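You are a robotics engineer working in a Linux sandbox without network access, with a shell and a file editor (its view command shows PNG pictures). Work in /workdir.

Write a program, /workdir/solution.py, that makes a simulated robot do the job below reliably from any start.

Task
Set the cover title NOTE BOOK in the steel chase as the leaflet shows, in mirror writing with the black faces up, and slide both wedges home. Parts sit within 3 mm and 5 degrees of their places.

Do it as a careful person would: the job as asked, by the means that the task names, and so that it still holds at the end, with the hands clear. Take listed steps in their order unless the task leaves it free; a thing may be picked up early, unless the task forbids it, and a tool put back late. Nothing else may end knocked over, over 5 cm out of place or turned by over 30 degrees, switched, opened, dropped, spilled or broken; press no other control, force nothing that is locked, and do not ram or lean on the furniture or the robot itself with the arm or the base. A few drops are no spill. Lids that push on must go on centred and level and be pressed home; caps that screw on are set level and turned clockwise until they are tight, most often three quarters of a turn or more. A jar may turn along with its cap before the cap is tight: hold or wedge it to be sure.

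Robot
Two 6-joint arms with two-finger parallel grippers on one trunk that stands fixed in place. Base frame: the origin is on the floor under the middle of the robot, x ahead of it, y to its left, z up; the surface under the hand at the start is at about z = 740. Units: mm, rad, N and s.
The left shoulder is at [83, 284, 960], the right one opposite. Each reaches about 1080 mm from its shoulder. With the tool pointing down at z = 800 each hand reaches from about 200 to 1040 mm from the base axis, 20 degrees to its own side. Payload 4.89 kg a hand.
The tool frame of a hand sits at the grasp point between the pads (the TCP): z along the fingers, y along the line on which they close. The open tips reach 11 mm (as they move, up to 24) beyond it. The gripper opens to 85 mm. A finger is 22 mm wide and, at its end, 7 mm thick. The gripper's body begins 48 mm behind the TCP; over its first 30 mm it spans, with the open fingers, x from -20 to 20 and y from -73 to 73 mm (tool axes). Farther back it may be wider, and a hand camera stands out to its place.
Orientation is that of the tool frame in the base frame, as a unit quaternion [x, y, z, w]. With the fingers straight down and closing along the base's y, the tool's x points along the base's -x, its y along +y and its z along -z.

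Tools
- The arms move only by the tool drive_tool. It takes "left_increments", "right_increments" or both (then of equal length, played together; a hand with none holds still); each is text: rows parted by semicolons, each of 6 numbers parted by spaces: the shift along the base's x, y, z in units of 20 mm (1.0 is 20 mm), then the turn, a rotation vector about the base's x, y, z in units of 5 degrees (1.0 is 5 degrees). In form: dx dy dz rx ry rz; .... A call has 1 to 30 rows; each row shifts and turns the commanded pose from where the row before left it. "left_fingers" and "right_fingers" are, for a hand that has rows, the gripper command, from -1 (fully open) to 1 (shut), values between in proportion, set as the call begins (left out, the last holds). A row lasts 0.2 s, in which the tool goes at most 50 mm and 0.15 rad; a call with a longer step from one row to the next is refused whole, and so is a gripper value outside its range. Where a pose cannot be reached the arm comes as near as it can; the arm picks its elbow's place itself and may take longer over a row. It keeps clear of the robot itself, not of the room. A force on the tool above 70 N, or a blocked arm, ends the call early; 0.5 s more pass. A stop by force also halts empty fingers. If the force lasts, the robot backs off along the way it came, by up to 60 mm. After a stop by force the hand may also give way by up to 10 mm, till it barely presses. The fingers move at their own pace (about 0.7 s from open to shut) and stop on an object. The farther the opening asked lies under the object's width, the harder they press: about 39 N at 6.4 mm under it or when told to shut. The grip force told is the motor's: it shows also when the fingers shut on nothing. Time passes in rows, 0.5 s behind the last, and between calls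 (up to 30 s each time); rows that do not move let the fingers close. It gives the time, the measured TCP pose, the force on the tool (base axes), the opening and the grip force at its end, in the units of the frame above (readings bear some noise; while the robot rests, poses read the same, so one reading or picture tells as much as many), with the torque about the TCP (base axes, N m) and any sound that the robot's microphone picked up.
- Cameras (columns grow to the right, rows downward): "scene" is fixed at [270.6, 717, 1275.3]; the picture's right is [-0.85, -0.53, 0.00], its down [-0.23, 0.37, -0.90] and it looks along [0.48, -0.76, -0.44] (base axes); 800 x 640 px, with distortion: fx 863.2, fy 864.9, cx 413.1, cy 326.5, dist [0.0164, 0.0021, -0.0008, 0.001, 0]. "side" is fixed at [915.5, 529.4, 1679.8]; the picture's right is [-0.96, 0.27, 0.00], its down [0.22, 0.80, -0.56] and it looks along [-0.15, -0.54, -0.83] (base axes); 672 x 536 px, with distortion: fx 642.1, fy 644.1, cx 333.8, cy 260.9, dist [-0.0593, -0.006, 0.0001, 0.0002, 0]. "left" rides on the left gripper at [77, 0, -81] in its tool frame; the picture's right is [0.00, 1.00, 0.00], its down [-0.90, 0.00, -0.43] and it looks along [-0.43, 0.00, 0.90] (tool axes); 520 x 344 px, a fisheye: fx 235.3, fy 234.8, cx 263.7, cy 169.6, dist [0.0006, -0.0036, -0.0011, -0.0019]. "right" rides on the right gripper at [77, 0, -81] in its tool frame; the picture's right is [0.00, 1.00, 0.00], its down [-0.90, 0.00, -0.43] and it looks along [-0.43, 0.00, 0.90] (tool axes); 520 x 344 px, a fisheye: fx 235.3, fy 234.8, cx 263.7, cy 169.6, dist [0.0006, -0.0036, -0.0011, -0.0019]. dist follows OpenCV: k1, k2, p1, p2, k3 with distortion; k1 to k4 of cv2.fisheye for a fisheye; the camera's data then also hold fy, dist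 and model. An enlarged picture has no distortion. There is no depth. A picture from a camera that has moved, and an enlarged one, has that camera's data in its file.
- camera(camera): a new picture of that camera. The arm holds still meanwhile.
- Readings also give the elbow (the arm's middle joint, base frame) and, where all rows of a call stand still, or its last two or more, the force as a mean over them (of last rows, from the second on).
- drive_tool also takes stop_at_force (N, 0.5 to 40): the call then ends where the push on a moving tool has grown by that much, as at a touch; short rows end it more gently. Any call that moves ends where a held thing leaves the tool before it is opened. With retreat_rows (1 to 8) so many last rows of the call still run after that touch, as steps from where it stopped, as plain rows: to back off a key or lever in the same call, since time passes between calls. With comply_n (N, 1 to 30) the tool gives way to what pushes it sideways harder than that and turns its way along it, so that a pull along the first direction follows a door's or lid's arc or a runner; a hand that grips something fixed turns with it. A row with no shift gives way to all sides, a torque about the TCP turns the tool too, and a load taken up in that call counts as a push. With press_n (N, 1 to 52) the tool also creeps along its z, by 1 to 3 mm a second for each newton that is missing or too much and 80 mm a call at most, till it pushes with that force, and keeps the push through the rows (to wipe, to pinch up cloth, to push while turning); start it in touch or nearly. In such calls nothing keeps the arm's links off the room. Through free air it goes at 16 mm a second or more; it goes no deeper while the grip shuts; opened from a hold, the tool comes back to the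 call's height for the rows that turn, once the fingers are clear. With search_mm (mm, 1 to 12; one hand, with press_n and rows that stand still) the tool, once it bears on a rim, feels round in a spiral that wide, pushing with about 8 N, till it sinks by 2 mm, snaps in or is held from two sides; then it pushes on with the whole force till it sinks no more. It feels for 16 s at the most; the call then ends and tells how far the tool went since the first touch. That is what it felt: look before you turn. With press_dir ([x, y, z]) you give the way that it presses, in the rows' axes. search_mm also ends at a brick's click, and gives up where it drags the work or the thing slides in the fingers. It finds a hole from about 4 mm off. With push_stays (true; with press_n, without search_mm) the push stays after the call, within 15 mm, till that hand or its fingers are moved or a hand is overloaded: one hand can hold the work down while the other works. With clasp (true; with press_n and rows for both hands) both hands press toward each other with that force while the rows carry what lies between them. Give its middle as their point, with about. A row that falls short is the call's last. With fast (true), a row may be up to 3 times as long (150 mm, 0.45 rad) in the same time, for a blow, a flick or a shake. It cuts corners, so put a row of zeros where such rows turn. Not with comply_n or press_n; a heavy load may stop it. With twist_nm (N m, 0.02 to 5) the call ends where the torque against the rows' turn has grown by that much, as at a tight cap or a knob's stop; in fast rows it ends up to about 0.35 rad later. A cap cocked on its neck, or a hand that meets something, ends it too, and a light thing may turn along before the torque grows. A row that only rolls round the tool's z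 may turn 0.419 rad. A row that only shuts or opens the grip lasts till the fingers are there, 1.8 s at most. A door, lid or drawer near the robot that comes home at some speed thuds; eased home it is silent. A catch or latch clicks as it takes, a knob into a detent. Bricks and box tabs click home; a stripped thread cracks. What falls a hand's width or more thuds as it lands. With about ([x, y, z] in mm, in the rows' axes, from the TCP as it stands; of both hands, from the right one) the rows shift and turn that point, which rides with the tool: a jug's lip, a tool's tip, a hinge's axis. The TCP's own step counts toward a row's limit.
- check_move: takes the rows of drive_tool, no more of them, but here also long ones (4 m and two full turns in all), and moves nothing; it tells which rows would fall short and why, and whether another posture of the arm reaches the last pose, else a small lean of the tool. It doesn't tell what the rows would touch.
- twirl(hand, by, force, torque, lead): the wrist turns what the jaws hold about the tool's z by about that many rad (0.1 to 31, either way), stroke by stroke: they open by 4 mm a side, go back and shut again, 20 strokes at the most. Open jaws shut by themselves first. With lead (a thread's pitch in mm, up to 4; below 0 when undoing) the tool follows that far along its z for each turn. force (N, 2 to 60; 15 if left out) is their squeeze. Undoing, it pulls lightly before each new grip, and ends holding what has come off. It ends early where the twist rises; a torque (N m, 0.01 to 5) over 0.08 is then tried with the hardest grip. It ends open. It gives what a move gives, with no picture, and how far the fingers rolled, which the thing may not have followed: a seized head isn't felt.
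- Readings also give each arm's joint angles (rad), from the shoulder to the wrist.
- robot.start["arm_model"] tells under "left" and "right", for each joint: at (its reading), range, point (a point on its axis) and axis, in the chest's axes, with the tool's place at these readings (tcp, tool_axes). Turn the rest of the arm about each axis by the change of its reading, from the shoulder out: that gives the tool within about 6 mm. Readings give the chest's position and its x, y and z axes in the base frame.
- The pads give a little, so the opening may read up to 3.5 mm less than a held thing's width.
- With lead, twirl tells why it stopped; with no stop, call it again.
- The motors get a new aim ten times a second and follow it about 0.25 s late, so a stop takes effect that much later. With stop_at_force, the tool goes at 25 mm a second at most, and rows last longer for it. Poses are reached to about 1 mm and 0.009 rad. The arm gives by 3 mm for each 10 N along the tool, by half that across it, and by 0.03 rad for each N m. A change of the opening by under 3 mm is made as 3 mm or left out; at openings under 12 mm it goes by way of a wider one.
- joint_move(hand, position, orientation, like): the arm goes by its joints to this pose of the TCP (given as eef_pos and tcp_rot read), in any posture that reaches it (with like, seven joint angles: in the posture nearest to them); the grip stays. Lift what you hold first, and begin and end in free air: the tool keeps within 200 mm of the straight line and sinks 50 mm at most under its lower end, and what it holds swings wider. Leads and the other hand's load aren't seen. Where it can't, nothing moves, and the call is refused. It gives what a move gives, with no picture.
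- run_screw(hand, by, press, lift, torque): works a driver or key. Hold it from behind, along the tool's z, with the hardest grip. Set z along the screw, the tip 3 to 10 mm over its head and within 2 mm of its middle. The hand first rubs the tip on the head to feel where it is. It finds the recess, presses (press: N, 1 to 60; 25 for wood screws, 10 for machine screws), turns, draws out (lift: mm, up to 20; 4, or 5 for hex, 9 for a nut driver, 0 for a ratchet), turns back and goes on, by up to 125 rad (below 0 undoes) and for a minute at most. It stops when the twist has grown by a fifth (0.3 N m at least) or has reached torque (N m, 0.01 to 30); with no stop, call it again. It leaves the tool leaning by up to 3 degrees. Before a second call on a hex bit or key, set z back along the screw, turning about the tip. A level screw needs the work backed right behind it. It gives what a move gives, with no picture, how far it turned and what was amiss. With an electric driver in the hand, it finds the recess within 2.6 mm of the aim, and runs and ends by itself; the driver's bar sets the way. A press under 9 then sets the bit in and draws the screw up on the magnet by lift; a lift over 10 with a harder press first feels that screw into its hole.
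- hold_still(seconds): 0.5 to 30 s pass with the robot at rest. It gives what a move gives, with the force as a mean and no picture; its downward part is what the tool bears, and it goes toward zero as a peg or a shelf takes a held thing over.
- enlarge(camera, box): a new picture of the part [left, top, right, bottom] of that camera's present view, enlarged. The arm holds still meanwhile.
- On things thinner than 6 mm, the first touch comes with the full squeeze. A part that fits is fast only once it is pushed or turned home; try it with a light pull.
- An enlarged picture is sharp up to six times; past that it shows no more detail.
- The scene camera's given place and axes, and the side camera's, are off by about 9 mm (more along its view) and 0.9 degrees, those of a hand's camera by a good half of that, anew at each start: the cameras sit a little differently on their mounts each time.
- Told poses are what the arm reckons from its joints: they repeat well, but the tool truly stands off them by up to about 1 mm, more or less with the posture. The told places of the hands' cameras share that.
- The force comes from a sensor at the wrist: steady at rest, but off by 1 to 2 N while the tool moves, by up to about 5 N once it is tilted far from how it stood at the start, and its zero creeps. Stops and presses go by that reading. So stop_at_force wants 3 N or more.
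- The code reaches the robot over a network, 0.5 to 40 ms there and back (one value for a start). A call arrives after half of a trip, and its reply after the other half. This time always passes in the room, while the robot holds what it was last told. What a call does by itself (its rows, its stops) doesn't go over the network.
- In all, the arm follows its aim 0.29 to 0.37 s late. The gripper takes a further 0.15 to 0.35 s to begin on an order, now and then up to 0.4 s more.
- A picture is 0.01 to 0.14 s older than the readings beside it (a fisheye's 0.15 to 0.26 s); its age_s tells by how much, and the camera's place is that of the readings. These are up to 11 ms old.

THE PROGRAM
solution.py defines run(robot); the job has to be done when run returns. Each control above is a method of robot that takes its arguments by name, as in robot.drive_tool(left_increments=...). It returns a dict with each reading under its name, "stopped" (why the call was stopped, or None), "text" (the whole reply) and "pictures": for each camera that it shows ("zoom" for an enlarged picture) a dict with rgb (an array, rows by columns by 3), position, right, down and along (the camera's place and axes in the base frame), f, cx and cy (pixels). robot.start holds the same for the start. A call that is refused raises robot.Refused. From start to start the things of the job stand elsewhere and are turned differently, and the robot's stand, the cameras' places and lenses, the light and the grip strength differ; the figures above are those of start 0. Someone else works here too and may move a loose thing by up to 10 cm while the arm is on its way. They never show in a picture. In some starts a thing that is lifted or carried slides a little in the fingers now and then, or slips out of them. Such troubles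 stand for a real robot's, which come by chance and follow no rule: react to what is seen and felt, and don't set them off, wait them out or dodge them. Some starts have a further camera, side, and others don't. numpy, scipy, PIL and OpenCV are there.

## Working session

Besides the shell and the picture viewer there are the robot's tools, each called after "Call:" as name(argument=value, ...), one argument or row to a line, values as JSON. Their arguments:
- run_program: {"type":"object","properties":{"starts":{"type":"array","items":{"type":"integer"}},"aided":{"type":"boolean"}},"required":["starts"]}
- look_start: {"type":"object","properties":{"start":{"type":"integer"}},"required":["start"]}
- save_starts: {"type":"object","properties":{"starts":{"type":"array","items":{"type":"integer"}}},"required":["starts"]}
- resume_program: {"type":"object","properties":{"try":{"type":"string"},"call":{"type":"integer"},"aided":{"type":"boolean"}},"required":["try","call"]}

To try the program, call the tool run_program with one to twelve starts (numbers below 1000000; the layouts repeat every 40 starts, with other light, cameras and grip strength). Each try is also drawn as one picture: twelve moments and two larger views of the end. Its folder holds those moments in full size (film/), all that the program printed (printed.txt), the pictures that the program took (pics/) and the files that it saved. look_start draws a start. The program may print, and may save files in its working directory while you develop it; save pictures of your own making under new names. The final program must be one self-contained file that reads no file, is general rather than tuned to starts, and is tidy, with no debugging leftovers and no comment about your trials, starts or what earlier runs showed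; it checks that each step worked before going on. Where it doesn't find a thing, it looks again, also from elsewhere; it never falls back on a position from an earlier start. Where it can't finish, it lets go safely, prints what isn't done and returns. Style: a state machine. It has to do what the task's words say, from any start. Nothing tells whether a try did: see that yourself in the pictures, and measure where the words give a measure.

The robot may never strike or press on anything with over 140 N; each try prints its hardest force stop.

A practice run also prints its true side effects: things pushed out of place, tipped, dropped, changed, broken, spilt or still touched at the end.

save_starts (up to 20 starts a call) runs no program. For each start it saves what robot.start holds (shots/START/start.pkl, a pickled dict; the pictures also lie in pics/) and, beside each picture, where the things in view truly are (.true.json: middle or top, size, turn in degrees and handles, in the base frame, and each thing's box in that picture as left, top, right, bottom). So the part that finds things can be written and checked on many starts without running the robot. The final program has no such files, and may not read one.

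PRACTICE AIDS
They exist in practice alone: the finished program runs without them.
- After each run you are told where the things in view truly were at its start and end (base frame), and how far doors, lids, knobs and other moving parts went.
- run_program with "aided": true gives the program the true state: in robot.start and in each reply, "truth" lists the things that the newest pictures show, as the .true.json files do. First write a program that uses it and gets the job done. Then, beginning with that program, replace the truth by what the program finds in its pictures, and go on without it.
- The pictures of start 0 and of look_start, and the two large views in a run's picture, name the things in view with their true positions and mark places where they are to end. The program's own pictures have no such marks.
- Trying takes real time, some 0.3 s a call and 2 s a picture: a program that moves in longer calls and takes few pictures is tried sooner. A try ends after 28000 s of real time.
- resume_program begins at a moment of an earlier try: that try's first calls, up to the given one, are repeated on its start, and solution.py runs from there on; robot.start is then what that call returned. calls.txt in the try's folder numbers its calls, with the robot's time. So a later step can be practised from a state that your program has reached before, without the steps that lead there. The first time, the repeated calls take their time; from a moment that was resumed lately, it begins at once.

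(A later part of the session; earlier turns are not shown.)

```bash
cd /workdir; cat src/a_geometry.py src/b_parts.py src/c_view.py
```

```text
"""Sets NOTE BOOK in the steel chase and locks it up with the two wedges.

Lengths are in mm. A pose is a 4 x 4 matrix in the robot's base frame. The frame of the
chase has its origin on the floor, in the inner corner that the leaflet shows top left;
x runs to the right along the head, y towards the head (so the forme lies at y < 0).
"""
import functools
import itertools

import cv2
import numpy as np
from scipy.optimize import least_squares
from scipy.spatial.transform import Rotation

UP = np.array([0.0, 0.0, 1.0])
DOWN = np.diag([-1.0, 1.0, -1.0])
COMPASS = np.array([(np.cos(a), np.sin(a)) for a in np.arange(40) * np.pi / 20])


# ---------------------------------------------------------------- geometry

def pose(position=(0, 0, 0), rotation=np.eye(3)):
    matrix = np.eye(4)
    matrix[:3, :3], matrix[:3, 3] = rotation, position
    return matrix


def turn(axis, degrees):
    axis = np.eye(3)["xyz".index(axis)] if isinstance(axis, str) else axis
    return Rotation.from_rotvec(axis * np.radians(degrees)).as_matrix()


def flat(x, y, z, yaw):
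    return pose((x, y, z), turn("z", yaw))


def shifted(poses, shift):
    result = np.array(poses)
    result[..., :3, 3] += shift
    return result


def inverse(matrix):
    return np.linalg.inv(matrix)


def apply(matrix, points):
    """Points carried by one pose, or by each of a stack of poses."""
    points = np.asarray(points, float)
    if matrix.ndim == 2:
        return points @ matrix[:3, :3].T + matrix[:3, 3]
    return points @ matrix[:, :3, :3].transpose(0, 2, 1) + matrix[:, None, :3, 3]


def nudged(poses, steps):
    """Poses moved by steps of (shift, rotation vector), each about its own origin."""
    steps = np.atleast_2d(steps)
    result = np.array(np.broadcast_to(poses, (len(steps), 4, 4)))
    result[:, :3, :3] = Rotation.from_rotvec(steps[:, 3:]).as_matrix() @ result[:, :3, :3]
    result[:, :3, 3] += steps[:, :3]
    return result


def yaw_of(matrix):
    return np.degrees(np.arctan2(matrix[1, 0], matrix[0, 0]))


def wrap(degrees):
    return (degrees + 180) % 360 - 180


def unit(vector):
    return vector / (np.linalg.norm(vector, axis=-1, keepdims=True) + 1e-9)


def box_corners(x, y, z):
    return np.array(list(itertools.product(x, y, z)), float)


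def hull(points):
    return cv2.convexHull(np.asarray(points, np.float32)[:, :2].copy())[:, 0]


def sample(image, pixels):
    """Image values at pixel positions of any shape."""
    points = pixels.reshape(-1, 2).astype(np.float32)
    count = len(points)
    points = np.resize(points, (count // 1024 + 1, 1024, 2))
    values = cv2.remap(image, points, None, cv2.INTER_LINEAR, borderMode=cv2.BORDER_REPLICATE)
    return values.reshape(-1, *image.shape[2:])[:count].reshape(pixels.shape[:-1] + image.shape[2:])


def degrees_apart(first, second):
    """The angles between unit vectors."""
    return np.degrees(np.arccos(np.clip((first * second).sum(axis=-1), -1, 1)))


def angle_between(first, second):
    cosine = (np.trace(first[:3, :3].T @ second[:3, :3]) - 1) / 2
    return np.degrees(np.arccos(np.clip(cosine, -1, 1)))


def distance(first, second):
    return np.linalg.norm(first[:3, 3] - second[:3, 3])


def lean_of(tools):
    """Degrees by which a tool, or each of a stack, is off pointing straight down."""
    return degrees_apart(tools[..., :3, 2], -UP)


def along_outline(corners, count):
    """So many points on each side of a closed outline."""
    shares = np.linspace(0, 1, count, endpoint=False)[:, None, None]
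    return (corners + shares * (np.roll(corners, -1, axis=0) - corners)).reshape(-1, corners.shape[1])


def depth_inside(outline, point):
    """How far a point lies inside an outline (below 0: outside)."""
    return cv2.pointPolygonTest(hull(outline), (float(point[0]), float(point[1])), True)


def at_height(outline, z):
    return np.column_stack([outline[:, :2], np.full(len(outline), z)])
# ---------------------------------------------------------------- the parts

CHASE_OUTSIDE, CHASE_INSIDE = np.array([202.0, 162.0]), np.array([170.0, 130.0])
RIM_SEEN = CHASE_OUTSIDE - 0.6       # its edges are rounded
BOARD_SIZE = (320.0, 840.0)
TABLE = 740.0                        # about; the true height is felt
WALL, FLOOR, BOARD = 12.0, 7.0, 12.0  # rim over floor, floor over board, board over table
TO_HEAD, TO_LEFT = np.array([0.0, 1.0, 0.0]), np.array([-1.0, 0.0, 0.0])
RELIEF = 3.0                         # the black face stands this far proud of the brass
LETTERS = {"N": 26, "O": 21.8, "T": 20, "E": 18, "B": 18.8, "K": 23.8}  # widths of their bodies
WEDGE_FORCE = 9.0                    # a wedge is driven until it bears this,
BITE = 1.5                           # or until it is this far past its place

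# The black faces as seen from above: half width, then strokes as (thickness, points).
RING = [(7.45 * np.cos(a), 8.7 * np.sin(a)) for a in np.linspace(0, 2 * np.pi, 33)]
GLYPHS = {
    "N": (11.8, [(5, [(-9.3, 12), (-9.3, -12)]), (5, [(9.3, 12), (9.3, -12)]), (5, [(-9.9, -12), (9.9, 12)])]),
    "O": (9.7, [(4, RING)]),
    "T": (8.9, [(3.6, [(-10, 8.5), (10, 8.5)]), (4.8, [(0, 9), (0, -12)])]),
    "E": (7.5, [(4.5, [(5.2, -12), (5.2, 12)]), (3.5, [(9, 8.6), (-9, 8.6)]), (3.5, [(9, 0.1), (-5, 0.1)]),
                (3.5, [(9, -8.6), (-9, -8.6)])]),
    "B": (8.1, [(4.3, [(5.9, -12), (5.9, 12)]),
                (3.8, [(6, 8.6), (-2, 8.6), (-4.3, 7.3), (-5, 5), (-4.3, 2.4), (-1.5, 0.3), (6, 0.3)]),
                (3.8, [(-2, 0.2), (-5.1, -1.8), (-5.9, -4.5), (-5.1, -7.2), (-2.5, -8.6), (6, -8.6)])]),
    "K": (10.5, [(5, [(8, -12), (8, 12)]), (3.8, [(-9, 12), (5.6, -1)]), (4.4, [(-9, -12), (1.5, 1)])]),
    "rule": (50, [(2.4, [(-52, 0), (52, 0)])]),
}


class Kind:
    """A kind of part: an upright prism on a four-sided outline, about its own middle."""
    FACES = [(0, 1, 2, 3), (7, 6, 5, 4), (0, 4, 5, 1), (1, 5, 6, 2), (2, 6, 7, 3), (3, 7, 4, 0)]

    def __init__(self, name, material, outline, height, half_turns=""):
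        self.name, self.material, self.height = name, material, height
        self.outline = np.array(outline, float)
        self.corners = np.array([(x, y, z) for z in (height / 2, -height / 2) for x, y in outline])
        self.size = np.ptp(self.corners, axis=0)
        self.symmetries = [np.eye(4)] + [pose(rotation=turn(axis, 180)) for axis in half_turns]
        self.faces = self.corners[np.array(self.FACES)]
        self.middles = self.faces.mean(axis=1)
        across = np.cross(self.faces[:, 2] - self.faces[:, 0], self.faces[:, 3] - self.faces[:, 1])
        self.normals, self.areas = unit(across), np.linalg.norm(across, axis=1) / 2
        sides = [{frozenset(e) for e in zip(f, f[1:] + f[:1])} for f in self.FACES]
        edges = sorted(set.union(*sides), key=sorted)
        self.edges = np.array([sorted(e) for e in edges])
        self.edge_faces = np.array([[i for i, s in enumerate(sides) if e in s] for e in edges])
        s, t = (g.reshape(-1, 1, 1) for g in np.meshgrid(*[np.linspace(0.1, 0.9, 5)] * 2))
        a, b, c, d = self.faces.transpose(1, 0, 2)
        self.face_points = ((a + s * (b - a)) * (1 - t) + (d + s * (c - d)) * t).transpose(1, 0, 2)
        self.glyph = self._glyph(*GLYPHS[name]) if name in GLYPHS else None
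        self.solid = self.corners + [0, 0, RELIEF] * (self.corners[:, 2:] > 0) * (name in GLYPHS)

    def _glyph(self, half_width, strokes):
        """Points of the printing face, and how black each is."""
        half = self.size[:2] / 2
        image = np.zeros(np.round(half[::-1] * 20).astype(int), np.float32)
        for thickness, points in strokes:
            line = np.round((np.array(points) + half) * 10).astype(np.int32)
            cv2.polylines(image, [line], False, 1.0, round(thickness * 10))
        y, x = np.indices(image.shape) / 10 - half[::-1, None, None]
        image *= (np.abs(x) < half_width) & (np.abs(y) < 10.3)
        columns, rows = (np.linspace(1.2 - h, h - 1.2, n) for h, n in zip(half, (15, 16)))
        points = box_corners(columns, rows, [self.height / 2 + 0.7 * RELIEF])
        return points, sample(cv2.GaussianBlur(image, (0, 0), 4), (points[:, :2] + half) * 10)

    def resting(self, face):
        """A rotation that lays this face down."""
        return Rotation.align_vectors([-UP], [self.normals[face]])[0].as_matrix()

    def stands_on(self, face):
        """Whether its weight falls well within this face."""
        moments = cv2.moments(hull(self.outline))
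        weight = np.array([moments["m10"], moments["m01"], 0]) / moments["m00"]
        rotation = self.resting(face)
        return depth_inside(self.faces[face] @ rotation.T, rotation @ weight) > 3.6

    def face_down(self, place):
        return int((self.normals @ place[2, :3]).argmin())

    def upright(self, place, within=50):
        return max((place @ s)[2, 2] for s in self.symmetries) > np.cos(np.radians(within))

    def roofs(self, place):
        """The faces that look upwards."""
        return list(apply(place, self.solid)[np.array(self.FACES)][self.normals @ place[2, :3] > 0.05])

    def lowest(self, poses):
        return apply(poses, self.solid)[..., 2].min(axis=-1)

    def nearest_twin(self, place, wanted):
        """Of the poses that look the same as this one, the one turned most like the wanted one."""
        return max((place @ s for s in self.symmetries), key=lambda p: np.trace(p[:3, :3].T @ wanted[:3, :3]))


def rectangle(width, depth):
    return [(-width / 2, -depth / 2), (width / 2, -depth / 2), (width / 2, depth / 2), (-width / 2, depth / 2)]


def make_kinds():
    kinds = [Kind(name, "brass", rectangle(width, 25), 21, "z" * (name in "NO")) for name, width in LETTERS.items()]
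    kinds += [
        Kind("rule", "brass", rectangle(101, 8), 21, "z"),
        Kind("spacer", "lead", rectangle(17, 25), 19, "xyz"),
        Kind("bar", "beech", rectangle(133, 20), 18, "xyz"),
        Kind("block", "beech", rectangle(30, 58), 18, "xyz"),
        Kind("long stick", "walnut", [(-66, -20.5), (66, 1.5), (66, 20.5), (-66, 20.5)], 18),
        Kind("short stick", "walnut", [(-10.5, -39), (-2.5, -39), (10.5, 39), (-10.5, 39)], 18),
        Kind("wedge", "orange", [(-15, -9.5), (15, -12), (15, 12), (-15, 9.5)], 20, "x"),
    ]
    return {kind.name: kind for kind in kinds}


KINDS = make_kinds()


class Slot:
    """The place of a part in the chase, with u to the right and v towards the foot.

    The part is lowered at one of its landings (shifts in u and v, and a turn), slid to the
    left until slack mm are left, let go, and pushed the rest of the way.
    """

    def __init__(self, name, u, v, yaw=0.0, landings=((7, 18, 0), (7, 22, 0)), slack=0.5, way=TO_HEAD):
        self.kind, self.slack, self.way = KINDS[name], slack, way
        self.home = flat(u, -v, self.kind.height / 2, yaw)
        self.landings = [flat(u + du, -v - dv, self.kind.height / 2, yaw + turned) for du, dv, turned in landings]
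        self.is_wedge = name == "wedge"
        self.place = None     # where its part was last seen, in the frame of the chase
        self.stirred = False  # whether the part was touched since
        self.stops = []       # the ways in which a push has brought it to a stop
        self.pushes = self.full_pushes = 0
        self.adoptions = 0    # how often a loose part was found to lie here already

    def take(self, place):
        """Its part now lies on the floor about here."""
        place = self.kind.nearest_twin(place, self.home)
        self.place = flat(*place[:2, 3], self.home[2, 3], yaw_of(place))
        self.stirred, self.stops, self.pushes, self.full_pushes = True, [], 0, 0

    def on_its_way(self, place):
        """Whether a part that lies so needs only to be pushed home."""
        way = np.linspace(self.home, self.landings[0], 30)[:, :3, 3]
        return np.linalg.norm(way - place[:3, 3], axis=1).min() < 10 and abs(place[2, 3] - self.home[2, 3]) < 3 \
            and angle_between(self.kind.nearest_twin(place, self.home), self.home) < 12

    def slid(self, landing):
        """A landing, moved to the left as far as the part goes while it is held."""
        if self.slack is None:
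            return landing
        left = [apply(place, self.kind.corners)[:, 0].min() for place in (self.home, landing)]
        return shifted(landing, [left[0] - left[1], 0, 0])

    def short_of_home(self, way):
        """How far the farthest corner has yet to go this way; of a wedge, the hindmost."""
        home, now = (apply(place, self.kind.corners) @ way for place in (self.home, self.place))
        return home.min() - now.min() if self.is_wedge else (home - now).max()

    def ways_to_go(self):
        """The ways in which the part still wants a push: a wedge until it is tight, the others to close a gap."""
        if self.pushes >= 6 + 2 * self.is_wedge:
            return []
        if self.is_wedge:
            return [self.way] if self.short_of_home(self.way) > (0.8 * len(self.stops) or -0.4 * BITE) else []
        return [way for way in (TO_HEAD, TO_LEFT) if self.short_of_home(way) > 1.4 + 0.7 * self.stops.count(tuple(way))]

    def sits_well(self):
        if self.place is None or self.is_wedge and not self.stops and self.short_of_home(self.way) > 0:
            return False
        return distance(self.place, self.home) < 3 and angle_between(self.place, self.home) < 5


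def make_slots():
    """The forme in the leaflet's order."""
    def line(names, v):
        edges = 30 + np.cumsum([0] + [KINDS[name].size[0] for name in names])
        return [Slot(name, (left + right) / 2, v) for name, left, right in zip(names, edges, edges[1:])]

    taper = np.degrees(np.arctan(2.5 / 30))
    return [
        Slot("bar", 66.5, 10),
        Slot("block", 15, 49),
        *line(["spacer", "E", "T", "O", "N"], 32.5),
        Slot("rule", 80.5, 49, slack=0.8),
        *line(["spacer", "K", "O", "O", "B"], 65.5),
        Slot("short stick", 143.7, 39, landings=[(7, 28, 0), (7, 32, 0)], slack=1.2),
        Slot("long stick", 66, 98.5, landings=[(7, dv, -yaw) for dv in (9, 11, 13) for yaw in (5, 6.5, 8)]),
        Slot("wedge", 69.1, 119.2, taper, [(du, dv, -taper) for du in (62, 66) for dv in (-3, -5)], None, TO_LEFT),
        Slot("wedge", 159.3, 37.7, -90 - taper, [(du, dv, taper) for du in (-3, -5) for dv in (50, 58)], None),
    ]
# ---------------------------------------------------------------- pictures

# Shades of each material as (log R/G, log B/G), counted from the colour of the board.
SHADES = {
    "board": [(0, 0), (0.03, -0.03), (-0.04, 0.06), (-0.09, 0.02)],
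    "table": [(-0.24, 0.05), (-0.32, 0.05), (-0.42, 0.11), (-0.27, 0.15)],
    "grey": [(-0.07, 0.19), (-0.11, 0.24), (-0.14, 0.29), (-0.2, 0.33)],
    "beech": [(0.1, -0.13), (0.15, -0.18), (0.22, -0.28)],
    "walnut": [(0.06, 0.12), (0.13, 0.07), (0.19, 0.0), (0.26, -0.08)],
    "brass": [(0.05, -0.4), (0.09, -0.55), (0.17, -0.5), (0.19, -0.78), (-0.14, -0.33),
              (-0.15, -0.52), (-0.05, -0.75)],
    "orange": [(0.42, -0.42), (0.5, -0.62), (0.56, -0.88)],
}
MATERIALS = list(SHADES)
SOFTNESS = 0.025


def log_colours(rgb, blur):
    """Per pixel: log R/G, log B/G and log G."""
    red, green, blue = cv2.split(np.log(cv2.GaussianBlur(rgb.astype(np.float32), (0, 0), blur) + 4))
    return cv2.merge([red - green, blue - green, green])


def camera_pose(picture):
    axes = np.column_stack([picture["right"], picture["down"], picture["along"]])
    return pose(picture["position"], Rotation.from_matrix(axes).as_matrix())


class Camera:
    """What is learnt about a hand's camera: its mounting error and its colour cast."""

    def __init__(self):
        self.error = np.eye(4)
        self.board_colour = None

    def balance(self, views):
        """Takes the warmest colour that fills much of the views as that of the board."""
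        colours = np.concatenate([log_colours(v.rgb, 1.5)[::5, ::5].reshape(-1, 3) for v in views])
        warmth = colours[:, 0] - 0.5 * colours[:, 1]
        self.board_colour = np.median(colours[np.abs(warmth - np.percentile(warmth, 92)) < 0.08], axis=0)


class View:
    """An enlarged (pinhole) picture of a hand's camera."""

    def __init__(self, picture, camera, hand_solids=()):
        self.rgb, self.camera = picture["rgb"], camera
        self.told = camera_pose(picture)
        self.focal = picture["f"]
        self.middle = np.array([picture["cx"], picture["cy"]]) - 0.5
        self.hand_solids = hand_solids
        self.cache = {}

    @property
    def pose(self):
        return self.told @ self.camera.error

    @property
    def eye(self):
        return self.pose[:3, 3]

    def project(self, points, camera=None):
        camera = self.pose if camera is None else camera
        local = (points - camera[:3, 3]) @ camera[:3, :3]
        return self.middle + self.focal * local[..., :2] / np.maximum(local[..., 2:], 5.0)

    def rays(self, pixels):
        pixels = np.asarray(pixels, float)
        local = np.concatenate([(pixels - self.middle) / self.focal, np.ones_like(pixels[..., :1])], -1)
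        return local @ self.pose[:3, :3].T

    def on_plane(self, pixels, z):
        rays = self.rays(pixels)
        return self.eye + rays * (z - self.eye[2]) / np.minimum(rays[..., 2:], -0.05)

    def scale(self, point):
        """Pixels to the mm at a point."""
        return self.focal / max((point - self.eye) @ self.pose[:3, 2], 20.0)

    def steepness(self, point):
        """1 if it looks straight down on the point, 0 if from its level."""
        return unit(self.eye - point)[2]

    def paint(self, solids, grow=0.0):
        """Mask of what these convex solids cover, each given by its corners and grown by so many mm."""
        mask = np.zeros(self.rgb.shape[:2], np.uint8)
        for corners in solids:
            margin = grow * self.scale(corners.mean(axis=0)) * COMPASS[::5]
            outline = np.clip(hull((self.project(corners)[:, None] + margin).reshape(-1, 2)), -20000, 20000)
            cv2.fillConvexPoly(mask, np.round(outline * 8).astype(np.int32), 1, shift=3)
        return mask > 0

    def _cached(self, key, make):
        if key not in self.cache:
            self.cache[key] = make()
        return self.cache[key]

    def free(self):
        """Pixels that are neither on the rim of the picture nor hidden by the hand."""
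        def make():
            mask = ~self.paint(self.hand_solids, 1.0)
            mask[:2], mask[-2:], mask[:, :2], mask[:, -2:] = False, False, False, False
            return mask
        return self._cached("free", make)

    def shows(self, points):
        return sample(self.free().astype(np.float32), self.project(points)) > 0.9

    def colours(self, blur=1.0):
        return self._cached(blur, lambda: log_colours(self.rgb, blur) - self.camera.board_colour)

    def share(self, material):
        """Per pixel, from 0 to 1, how surely it shows this material (or "black")."""
        return self._cached("shares", self._classify)[material]

    def _classify(self):
        colours = self.colours()
        a, b, light = cv2.split(colours)
        distance = np.array([np.min([np.hypot(a - p, b - q) for p, q in SHADES[m]], axis=0)
                             for m in MATERIALS])
        distance[MATERIALS.index("walnut")] += 0.25 * np.maximum(light + 0.3, 0)
        weight = np.exp((distance.min(axis=0) - distance) / SOFTNESS)
        shares = dict(zip(MATERIALS, weight / weight.sum(axis=0)))
        dark = np.clip((-0.75 - light) / 0.3, 0, 1)
        shares["black"] = (shares["grey"] + shares["walnut"] * (light < -1.1)) * dark
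        shares["lead"] = shares["grey"] * (1 - dark)
        shares["dark brown"] = shares["board"] * np.clip((-0.9 - light) / 0.3, 0, 1) * (a > -0.06)
        return shares
```

```bash
cd /workdir; cat src/d_site.py src/e_recognise.py
```

```text
# ---------------------------------------------------------------- the work place

def components(mask, least):
    """Pixel coordinates of each patch of a mask that has at least so many pixels."""
    count, labels, stats, _ = cv2.connectedComponentsWithStats(mask.astype(np.uint8))
    return [np.argwhere(labels == i)[:, ::-1] for i in range(1, count) if stats[i, 4] >= least]


def morph(mask, operation, size):
    kernel = cv2.getStructuringElement(cv2.MORPH_ELLIPSE, (size, size))
    return cv2.morphologyEx(mask.astype(np.uint8), operation, kernel) > 0


class Overview:
    """The views laid together into a map from above, as if all lay at one height."""
    ORIGIN, CELL, CELLS = np.array([350.0, -900.0]), 2.0, (460, 750)

    def __init__(self, views, z):
        grid = self.place(np.dstack(np.meshgrid(*map(np.arange, self.CELLS))))
        grid = np.dstack([grid, np.full(grid.shape[:2], z)])
        self.label = np.full(grid.shape[:2], -1)
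        steepest = np.full(grid.shape[:2], 0.3)
        for view in views:
            steep = unit(view.eye - grid)[..., 2] * view.shows(grid)
            shares = np.dstack([view.share(m) for m in MATERIALS[:3]]).astype(np.float32)
            shares = sample(shares, view.project(grid))
            label = np.where(shares.max(axis=2) > 0.5, shares.argmax(axis=2), -1)
            self.label = np.where(steep > steepest, label, self.label)
            steepest = np.maximum(steep, steepest)

    def place(self, cells):
        return self.ORIGIN + self.CELL * cells

    def mask(self, material):
        return morph(self.label == MATERIALS.index(material), cv2.MORPH_OPEN, 3)

    def patches(self, material, area):
        return [self.place(p) for p in components(self.mask(material), area / self.CELL ** 2)]


def spot_chase(views, z):
    """Rough pose of the middle of the chase's rim: the patch of grey that has its size."""
    best, least = None, 45.0
    for patch in Overview(views, z).patches("grey", 9000):
        (x, y), size, yaw = cv2.minAreaRect(hull(patch))
        if size[0] < size[1]:
            size, yaw = size[::-1], yaw + 90
        misfit = np.abs(np.array(size) - CHASE_OUTSIDE).sum()
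        if misfit < least:
            best, least = flat(x, y, z, yaw), misfit
    return best


class Site:
    """The fixed things: the board on the table, the leaflet that leans behind its middle, the walls."""

    def __init__(self, board, table):
        self.board, self.table = board, table
        (_, right, level), (back, left, _) = board.min(axis=0), board.max(axis=0)
        self.foot = back + 9
        self.leaflet = box_corners((self.foot, self.foot + 140), (right + left) / 2 + np.array([-216, 216]),
                                   [level])[[0, 1, 3, 2]]
        self.leaflet[2:, 2] += 270

    @staticmethod
    def spot(views, level, chase):
        """The site as the views show it, or None. The board is what the green of the table frames around the chase."""
        overview = Overview(views, level)
        tables, green = overview.patches("table", 10000), overview.mask("table")
        green[[0, -1]] = green[:, [0, -1]] = True
        column, row = ((chase[:2] - overview.ORIGIN) / overview.CELL).astype(int)

        def ends(lines, index):
            return index + 0.5 - lines[:, index::-1].argmax(axis=1), index - 0.5 + lines[:, index:].argmax(axis=1)

        right, left = np.median(ends(green.T[column - 30:column + 30], row), axis=1)
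        if not tables or abs((left - right) * overview.CELL - BOARD_SIZE[1]) > 40:
            return None
        fronts, backs = ends(green[int(right):int(left)], column)
        board = overview.place(np.array([(np.median(fronts), right), (np.percentile(backs, 25), left)]))
        if abs(np.ptp(board[:, 0]) - BOARD_SIZE[0]) > 25:
            return None
        return Site(box_corners(*board.T, [level])[[0, 1, 3, 2]], hull(np.concatenate(tables)))

    def roofs(self):
        """The fixed things as flat pieces of surface; the unknown left of the board counts as tall."""
        def slab(x, y, z):
            return box_corners(x, y, [self.board[0, 2] + z])[[0, 1, 3, 2]]

        back, side = self.table[:, 0].max(), self.table[:, 1].min()
        return [self.board, self.leaflet, slab((self.leaflet[2, 0], 1400), self.leaflet[:2, 1], 270),
                slab((back, 1400), (-1100, 800), 900), slab((200, 1400), (-1100, side), 900),
                slab((350, 1400), (self.board[:, 1].max() + 170, 800), 150)]

    def may_hold_part(self, point, eye):
        """Whether a loose part could lie at a point seen from there: near the board, and not behind the leaflet."""
        x, y, z = (point + np.linspace(0, 1, 60)[:, None] * (eye - point)).T
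        (foot, right, level), (back, left, top) = self.leaflet[[0, 2]]
        behind = (x > foot - 6) & (y > right - 8) & (y < left + 8) & (z < np.interp(x, (foot, back), (level, top)) + 20)
        return depth_inside(self.board, point) > -150 and not behind.any()


class Terrain:
    """The height of all that is in the way, on a grid of 1 mm, also grown by some margins."""
    ORIGIN, CELLS, MARGINS = np.array([200.0, -1100.0]), np.array([1200, 1900]), (0, 1, 2, 3, 5, 8)

    def __init__(self, table, roofs):
        self.heights = np.full(self.CELLS, table, np.float32)
        for roof in roofs:
            self._raise(roof)
        self.layers, grown = [], self.heights
        for margin in range(self.MARGINS[-1] + 1):
            if margin in self.MARGINS:
                self.layers.append((margin, grown))
            grown = cv2.dilate(grown, cv2.getStructuringElement((cv2.MORPH_CROSS, cv2.MORPH_RECT)[margin % 2], (3, 3)))

    def _raise(self, roof):
        corners = roof[:, :2] - self.ORIGIN
        low = np.clip(corners.min(axis=0).astype(int), 0, self.CELLS - 1)
        high = np.clip(corners.max(axis=0).astype(int) + 2, low + 1, self.CELLS)
        mask = np.zeros(high - low, np.uint8)
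        cv2.fillConvexPoly(mask, np.round((corners - low)[:, ::-1] * 8).astype(np.int32), 1, shift=3)
        a, b, c = np.linalg.lstsq(np.column_stack([corners - low, np.ones(len(roof))]), roof[:, 2], rcond=None)[0]
        x, y = np.ogrid[:mask.shape[0], :mask.shape[1]]
        window = self.heights[low[0]:high[0], low[1]:high[1]]
        window[:] = np.maximum(window, mask * np.clip(a * x + b * y + c, roof[:, 2].min(), roof[:, 2].max()))

    def cells(self, points):
        cells = np.clip(np.round(points[..., :2] - self.ORIGIN).astype(int), 0, self.CELLS - 1)
        return cells[..., 0] * self.CELLS[1] + cells[..., 1]

    def height(self, points):
        return self.heights.ravel()[self.cells(points)]

    def clearance(self, points):
        """For each set in a stack of sets of points, the margin that it keeps; -1 if it hits something."""
        cells, z = self.cells(points), points[..., 2]
        result, alive = np.full(len(points), -1.0), np.arange(len(points))
        for margin, heights in self.layers:
            alive = alive[(z[alive] >= heights.ravel()[cells[alive]] + 1.2 + 0.5 * margin).all(axis=1)]
            result[alive] = margin
        return result

    def room(self, points, z):
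        """How far around each point all is flat at this height."""
        level = (np.abs(self.heights - z) < 0.5).astype(np.uint8)
        return cv2.distanceTransform(level, cv2.DIST_L2, 5).ravel()[self.cells(points)]


def rim_marks(view, rim, reach):
    """Where the outer edge of the rim shows in a view: (points of the rim, normals, pixels)."""
    grey = view.colours()[..., 1] - view.colours()[..., 0]
    corners = at_height(np.array(rectangle(*RIM_SEEN)), 0)
    scale = view.scale(rim[:3, 3])
    offsets = np.arange(-reach * scale - 4, reach * scale + 4.1, 0.5)
    marks = []
    for start, end in zip(corners, np.roll(corners, -1, axis=0)):
        for share in np.linspace(0.12, 0.88, 7):
            points = start + np.outer(share + np.linspace(-0.05, 0.05, 21), end - start)
            world = apply(rim, points)
            if not view.shows(world).all():
                continue
            pixels = view.project(world)
            along = unit(pixels[-1] - pixels[0])
            normal = np.array([-along[1], along[0]])
            normal *= np.sign(normal @ (pixels[10] - view.project(rim[:3, 3])))
            profile = sample(grey, pixels[:, None] + offsets[:, None] * normal).mean(axis=0)
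            drop = np.convolve(profile, [-1] * 4 + [0] + [1] * 4, "valid") / 4
            peak = drop.argmax()
            if drop[peak] > 0.05 and 3 < peak < len(drop) - 4:
                weight = np.maximum(drop[peak - 4:peak + 5] - 0.5 * drop[peak], 0)
                offset = weight @ offsets[peak:peak + 9] / weight.sum()
                marks.append((points[10], normal, pixels[10] + offset * normal))
    return [np.array(column) for column in zip(*marks)]


def fit_rim(views, rim, reaches, calibrate=False, known=False):
    """The rim's pose on its level, or None.

    With calibrate, the camera's mounting error is fitted too; with known, the given pose is trusted.
    """
    camera, given, error = views[0].camera, rim, views[0].camera.error
    prior = np.array([1.0 if known else 0.0] * 3 + [0.15, 0.15, 0.07] + [0.4] * 3)[:9 if calibrate else 3]
    values = np.zeros(len(prior))

    def place(p):
        return nudged(given, [p[0], p[1], 0, 0, 0, p[2] / 100])[0]

    def mount(p):
        return nudged(np.eye(4), np.append(p[3:6], p[6:] / 200))[0] if calibrate else error

    def misses(p):
        return np.concatenate([((v.project(apply(place(p), points), v.told @ mount(p)) - pixels) * normals).sum(axis=1)
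                               / v.scale(rim[:3, 3]) for v, points, normals, pixels in marks])

    def softened(p):
        miss = misses(p)
        return np.append(miss / (1 + (miss / (0.2 * reach)) ** 2) ** 0.25, p * prior)

    for reach in reaches:
        marks = [(v, *m) for v in views for m in [rim_marks(v, rim, reach)] if m]
        if sum(len(m[1]) for m in marks) < 6:
            return None
        values = least_squares(softened, values).x
        rim, camera.error = place(values), mount(values)
    good = np.abs(misses(values)) < 1.2
    points = np.concatenate([m[1] for m in marks])[good]
    on_ends = (np.abs(points[:, 0]) > RIM_SEEN[0] / 2 - 1).sum()
    return rim if good.mean() > 0.7 and min(on_ends, len(points) - on_ends) >= 3 else None


def rim_stays(view, rim):
    """Whether what the view shows of the rim is where it was."""
    marks = rim_marks(view, rim, 5)
    if not marks:
        return False
    points, normals, pixels = marks
    misses = ((view.project(apply(rim, points)) - pixels) * normals).sum(axis=1) / view.scale(rim[:3, 3])
    return (np.abs(misses) < 1.8).sum() >= max(4, 0.7 * len(misses))
# ---------------------------------------------------------------- finding parts in views

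PART_MATERIALS = ("orange", "brass", "walnut", "lead", "beech")
LOOKALIKES = {"brass": ("beech",), "walnut": ("beech", "dark brown"), "orange": ("beech",)}
SURE_RATING, FAIR_RATING = 0.7, 0.55
STREWN, BATCH = 40000, 300  # poses that a search begins with, and that are rated at a time


def own_share(view, material):
    """How surely a pixel belongs to a part of this material, whose shaded sides may look like another."""
    return sum(view.share(shade) for shade in (material, *LOOKALIKES.get(material, ())))


def blobs(view, material, level, ignored, granted):
    """The patches of a material as (outline in pixels, middle in the room, area in mm2, whole).

    ignored and granted are masks of pixels that do not count, and that count in any case.
    """
    scale = view.scale(view.on_plane(np.array([260.0, 260.0]), level))
    size = 2 * max(1, round(0.9 * scale)) + 1
    usable = view.free() & ~ignored
    core = (view.share(material) > 0.5) & usable
    if material == "brass":
        rim = morph(core, cv2.MORPH_DILATE, 3 * size)
        core = morph(core | (rim & (view.share("black") > 0.5)), cv2.MORPH_CLOSE, size)
    core = morph(core | granted, cv2.MORPH_OPEN, size)
    own = morph((own_share(view, material) > 0.5) & usable, cv2.MORPH_OPEN, size)
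    edge = ~morph(view.free(), cv2.MORPH_ERODE, 5)
    found = []
    for pixels in components(core, 50 * scale ** 2):
        patch = np.zeros(core.shape, bool)
        patch[pixels[:, 1], pixels[:, 0]] = True
        if (view.share(material)[patch] > 0.5).mean() < 0.25:
            continue
        for _ in range(20 if material == "walnut" else 2):
            patch |= morph(patch, cv2.MORPH_DILATE, size) & own
        outline = hull(np.argwhere(patch)[:, ::-1])
        ground = view.on_plane(outline, level).astype(np.float32)
        moments = cv2.moments(ground[:, :2].copy())
        if moments["m00"] > 90:
            middle = np.array([moments["m10"], moments["m01"], level * moments["m00"]]) / moments["m00"]
            found.append((outline, middle, moments["m00"], not edge[patch].any()))
    return found


def fit_outlines(kind, sightings, middle):
    """Poses, from every way to lie, at which the part's outlines are those sighted, and their misfits."""
    poses = np.array([pose(middle, turn("z", yaw) @ kind.resting(face))
                      for face in range(6) for yaw in range(0, 360, 40)])
    targets = []
    for view, outline in sightings:
        reach = outline @ COMPASS.T
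        trusted = sample(morph(view.free(), cv2.MORPH_ERODE, 7).astype(np.float32), outline[reach.argmax(axis=0)])
        targets.append((view, reach.max(axis=0) + 0.5, (trusted > 0.9) / view.scale(middle)))

    def misses(places, shown):
        corners = apply(places, kind.corners)
        return np.concatenate([((view.project(corners) @ COMPASS.T + shown[..., None]).max(axis=1) - reach)
                               * weight - 0.3 * (weight > 0) for view, reach, weight in targets], axis=1)

    steps = np.diag([1, 1, 1] + [2 / kind.size.max()] * 3)
    for round_ in range(14):
        shown = np.zeros((len(poses), 8))
        if kind.material == "lead":  # its upright faces mirror the ground and do not show
            facing_up = poses[:, 2, :3] @ kind.normals.T > 0.55
            shown -= 1e4 * (facing_up @ np.eye(8)[np.array(kind.FACES)].sum(axis=1) == 0)
        miss = misses(poses, shown)
        slopes = np.stack([(misses(nudged(poses, np.tile(0.05 * s, (len(poses), 1))), shown) - miss) / 0.05
                           for s in steps], axis=2)
        weighted = (slopes / np.maximum(np.abs(miss), 0.7)[..., None]).transpose(0, 2, 1)
        damping = np.diag([0.3] * 3 + [30 if round_ < 3 else 0.3] * 2 + [0.3])
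        poses = nudged(poses, -np.linalg.solve(weighted @ slopes + damping, weighted @ miss[..., None])[..., 0] @ steps)
    return poses, np.minimum(np.abs(miss), 4).mean(axis=1)


class Evidence:
    """Rates poses of a kind of part by its edges, its material and its black face in the views."""

    def __init__(self, kind, views, middle, top_only=False, cover=(), held=False):
        self.kind, self.top_only, self.layers = kind, top_only, []
        for view in views:
            scale = view.scale(middle)
            visible = (view.free() | held) & ~view.paint(cover)
            own, light = own_share(view, kind.material), view.colours()[..., 2]
            maps = np.float32(np.dstack([own, light, visible, view.share("black")]))
            levels = []
            for width in (1.4, 0.45):
                blur = max(1.0, round(0.55 * width * scale, 1))
                colours = view.colours(blur) * np.float32([1, 1, 0.6])
                levels.append((max(width * scale, 1.2), colours, cv2.GaussianBlur(maps, (0, 0), blur)))
            self.layers.append((view, levels))

    def rate(self, poses, fine=True):
        """From about 0 (nothing there) to about 1 for each pose."""
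        if len(poses) > BATCH:
            return np.concatenate([self.rate(poses[i:i + BATCH], fine) for i in range(0, len(poses), BATCH)])
        sums = np.sum([self._rate_view(view, *levels[fine], poses) for view, levels in self.layers], axis=0)
        edges, outline, faces, glyph = sums[::2] / (sums[1::2] + 1e-6)
        if self.kind.material == "lead":
            return edges * faces
        rating = 0.6 * edges + 0.4 * faces if self.top_only else 0.4 * edges + 0.3 * outline + 0.3 * faces
        if self.kind.glyph is None:
            return rating
        return 0.6 * rating + 0.4 * np.where(sums[7] > 0.25, glyph, 0.35)

    def facing(self, poses, view):
        """Per pose and face: the cosine of the angle at which the view meets it."""
        normals = self.kind.normals @ poses[:, :3, :3].transpose(0, 2, 1)
        return (unit(view.eye - apply(poses, self.kind.middles)) * normals).sum(axis=2), normals[..., 2]

    def _shown(self, values, visible):
        """Ratings of points, with a middling one for those that are hidden."""
        return visible * values + (1 - visible) * (0.85 if self.top_only else 0.45)

    def _rate_view(self, view, width, colours, maps, poses):
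        kind = self.kind
        facing, upward = self.facing(poses, view)
        shown = facing > 0.03
        if self.top_only or kind.material == "lead":
            shown &= upward > 0.55
        corners = view.project(apply(poses, kind.corners))
        start, end = corners[:, kind.edges[:, 0]], corners[:, kind.edges[:, 1]]
        across = unit(end - start)[..., ::-1] * [1, -1]
        across *= np.sign(((start - corners.mean(axis=1, keepdims=True)) * across).sum(axis=2, keepdims=True))
        points = start[:, :, None] + np.linspace(0.1, 0.9, 6)[:, None] * (end - start)[:, :, None]
        outer, inner = points + width * across[:, :, None], points - width * across[:, :, None]
        on_edge = sample(colours, points)  # a joint between like parts is a dark line, not a step
        contrast = sum(np.linalg.norm(sample(colours, side) - on_edge, axis=3) for side in (outer, inner))
        outer, inner = sample(maps, outer), sample(maps, inner)
        sides = shown[:, kind.edge_faces].sum(axis=2)[..., None]
        length = np.sqrt(np.linalg.norm(end - start, axis=2))[..., None] * (sides > 0)
        visible = np.minimum(outer[..., 2], inner[..., 2])
        edges = self._shown(np.minimum(1.3 * contrast / (contrast + 0.1), 1), visible)
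        outline = self._shown(inner[..., 0] - outer[..., 0], visible)
        on_faces = sample(maps, view.project(apply(poses, kind.face_points.reshape(-1, 3)))).reshape(-1, 6, 25, 4)
        own = self._shown(on_faces[..., 0], on_faces[..., 2]).mean(axis=2)
        glyph, glyph_weight = np.zeros((2, len(poses)))
        if kind.glyph is not None:
            own[:, 0], glyph = self._rate_glyph(sample(maps, view.project(apply(poses, kind.glyph[0]))), facing[:, 0])
            glyph_weight = np.clip(0.4 + 4 * facing[:, 0], 0, 1)
        area = kind.areas * facing * shown
        return [(edges * length).mean(axis=2).sum(axis=1), length.sum(axis=(1, 2)),
                (outline * length * (sides == 1)).mean(axis=2).sum(axis=1), (length * (sides == 1)).sum(axis=(1, 2)),
                (own * area).sum(axis=1), area.sum(axis=1), glyph * glyph_weight, glyph_weight]

    def _rate_glyph(self, samples, facing):
        """How brassy the shoulder is, and how well the black face fits: by its pattern or, edge on, by its colour."""
        wanted = self.kind.glyph[1]
        brass, light, visible, black = samples.transpose(2, 0, 1)
        tone = visible * (np.average(light, 1, visible + 1e-6)[:, None] - light)
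        strength = np.maximum(np.linalg.norm(tone, axis=1), 0.2 * len(wanted) ** 0.5)
        pattern = tone @ unit(wanted - wanted.mean()) / strength
        edge_on = np.clip((0.7 - facing) / 0.2, 0, 1)
        colour = np.minimum(1.2 * np.average(self._shown(black, visible), 1, wanted), 0.9)
        shoulder = np.average(self._shown(np.minimum(brass + black * edge_on[:, None], 1), visible), 1, 1 - wanted)
        return shoulder, pattern + edge_on * (colour - pattern)

    def climb(self, place, spread, axes=np.eye(3), first=120):
        """The best pose near this one, and its rating. spread: mm along and degrees about the axes."""
        random = np.random.default_rng(0)
        spread = np.append(spread[:3], np.radians(spread[3:]))
        settled = np.repeat([2.0, 5 / self.kind.size.max()], 3)
        for round_ in range(12):
            steps = (random.uniform(-1, 1, (120 if round_ else first, 6)) * spread).reshape(-1, 3) @ axes.T
            steps = steps.reshape(-1, 6)
            steps[0] = 0
            best = np.argsort(-self.rate(nudged(place, steps), fine=round_ > 3))
            place = nudged(place, steps[best[:12 if round_ else 1]].mean(axis=0))[0]
            spread = np.minimum(spread * (0.8 if round_ else 1), settled)
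        return place, float(self.rate(place[None])[0])


def laid_flat(kind, place, most=16.0):
    """The pose set level on the face that it nearly lies on; None if it leans more than this."""
    normals = kind.normals @ place[:3, :3].T
    normal = normals[normals[:, 2].argmin()]
    if -normal[2] < np.cos(np.radians(most)):
        return None
    return pose(place[:3, 3], Rotation.align_vectors([-UP], [normal])[0].as_matrix() @ place[:3, :3])


def crossing(sightings, z):
    """The point at which the sight lines to these outlines meet; in doubt, at this height."""
    matrix, vector = np.diag([0, 0, 0.01]), 0.01 * z * UP
    for view, outline in sightings:
        ray = unit(view.rays((outline.min(axis=0) + outline.max(axis=0)) / 2))
        matrix, vector = matrix + np.eye(3) - np.outer(ray, ray), vector + view.eye - ray * (ray @ view.eye)
    return np.linalg.solve(matrix, vector)


def guesses_by_outline(material, sightings, middle):
    """For each kind of this material, the poses at which it would show these outlines."""
    fits = [(kind, *fit_outlines(kind, sightings, middle)) for kind in KINDS.values() if kind.material == material]
    least = min(misfit.min() for _, _, misfit in fits)
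    return [(kind, poses[misfit < least + 0.9]) for kind, poses, misfit in fits]


def guesses_by_trial(material, views, outline, levels, cover):
    """For each kind of this material, the fittest of poses that are strewn over an outline and then bred."""
    random = np.random.default_rng(0)
    masks = [np.where(v.free() & ~v.paint(cover), own_share(v, material) + v.share("black") > 0.4, 0.5) for v in views]
    masks = [cv2.blur(np.float32(mask), (9, 9)) for mask in masks]
    low, high = outline[:, :2].min(axis=0), outline[:, :2].max(axis=0)
    guesses = []
    for kind in (kind for kind in KINDS.values() if kind.material == material):
        evidence = Evidence(kind, views, outline.mean(axis=0), cover=cover)
        inner = np.concatenate([kind.corners - 2 * np.sign(kind.corners), 0.8 * kind.middles])
        turns = Rotation.create_group("O" if kind.size.max() < 40 else "D2").as_matrix()
        lying = np.array([pose(rotation=kind.resting(face)) for face in range(6)])
        poses = shifted(lying, -np.outer(kind.lowest(lying), UP))[random.integers(6, size=STREWN)]
        poses = nudged(poses, np.column_stack([random.uniform(low, high, (STREWN, 2)), random.choice(levels, STREWN),
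                                               np.outer(random.uniform(0, 2 * np.pi, STREWN), UP)]))
        for round_, (kept, spread) in enumerate([(2000, 2.5), (2000, 2.0), (400, 1.5)] + [(150, 1.5), (150, 1.0)] * 3):
            if round_ < 3:
                points = apply(poses, inner)
                fitness = sum(sample(mask, view.project(points)).mean(axis=1) for view, mask in zip(views, masks))
            else:
                fitness = evidence.rate(poses, fine=False)
            parents = poses[np.argsort(-fitness)[:kept]]
            steps = random.normal(0, spread, (10 * kept, 6)) * np.repeat([1, 2.5 / kind.size.max()], 3)
            children = nudged(np.repeat(parents, 10, axis=0), steps)
            children[::4, :3, :3] = children[::4, :3, :3] @ random.choice(turns, len(children[::4]))
            poses = np.concatenate([parents, children])
        guesses.append((kind, poses))
    return guesses


def recognise(guesses, views, levels, cover, expected=None):
    """The best (kind, pose, rating) that can be made of these guesses.

    levels: the heights that the part may lie on; cover: the solids of other parts;
    expected: a (kind, pose) that is likelier than others.
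    """
    def hovering(kind, place):
        return min(kind.lowest(place) - levels, key=abs)

    def odds(kind, place):
        likely = expected is not None and kind is expected[0] \
            and angle_between(kind.nearest_twin(place, expected[1]), expected[1]) < 15
        return 0.04 * kind.upright(place) + 0.04 * likely - 0.02 * np.clip(abs(hovering(kind, place)) - 1, 0, 5)

    rated = []
    for kind, poses in guesses:
        if len(poses):
            evidence = Evidence(kind, views, poses[0, :3, 3], cover=cover)
            ratings = evidence.rate(poses, fine=False)
            rated += [(ratings[i] + odds(kind, poses[i]), evidence, poses[i]) for i in np.argsort(-ratings)[:60]]
    tried, results = [], [(-1, None, None, 0.0)]
    for _, evidence, place in sorted(rated, key=lambda g: -g[0]):
        kind, swing = evidence.kind, 150 / evidence.kind.size.max()
        if len(tried) == 7 or any(k is kind and angle_between(kind.nearest_twin(place, p), p) < 12
                                  and distance(place, p) < 5 for k, p in tried):
            continue
        tried.append((kind, place))
        place, rating = evidence.climb(place, (1.2, 1.2, 1.2, swing, swing, swing))
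        level = laid_flat(kind, place)
        if level is not None:
            level, level_rating = evidence.climb(level, (0.8, 0.8, 0.8, 0, 0, 0.4 * swing))
            if level_rating > rating - 0.03:
                place, rating = level, level_rating
        results.append((rating + odds(kind, place), kind, place, rating))
    _, kind, place, rating = max(results, key=lambda r: r[0])
    if kind is not None and abs(hovering(kind, place)) < 4:
        sight = unit(np.mean([view.eye for view in views], axis=0) - place[:3, 3])
        place = shifted(place, -sight * hovering(kind, place) / sight[2])
    return kind, place, rating


def slid_in_hand(kind, view, place, tool_axes):
    """The pose of a held part if it is clearly not the one believed; else None. Lead only mirrors the hand."""
    if kind.material == "lead":
        return None
    evidence = Evidence(kind, [view], place[:3, 3], held=True)
    _, rating = evidence.climb(place, (1.5, 0.5, 1.5, 0, 60 / kind.size.max(), 1), tool_axes)
    results = [evidence.climb(place, (12, 0.5, 9, 0, 14, 1), tool_axes, first=2500)]
    length, closing = place[:3, kind.size.argmax()], tool_axes[:, 1]
    if kind.size.max() > 50 and abs(length @ closing) < 0.5:
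        axes = np.column_stack([length, closing, np.cross(length, closing)])
        results.append(evidence.climb(place, (0.6 * kind.size.max(), 0.5, 2, 0, 4, 1), axes, first=2500))
    other, other_rating = max(results, key=lambda result: result[1])
    return other if other_rating > max(rating + 0.08, FAIR_RATING) else None
```

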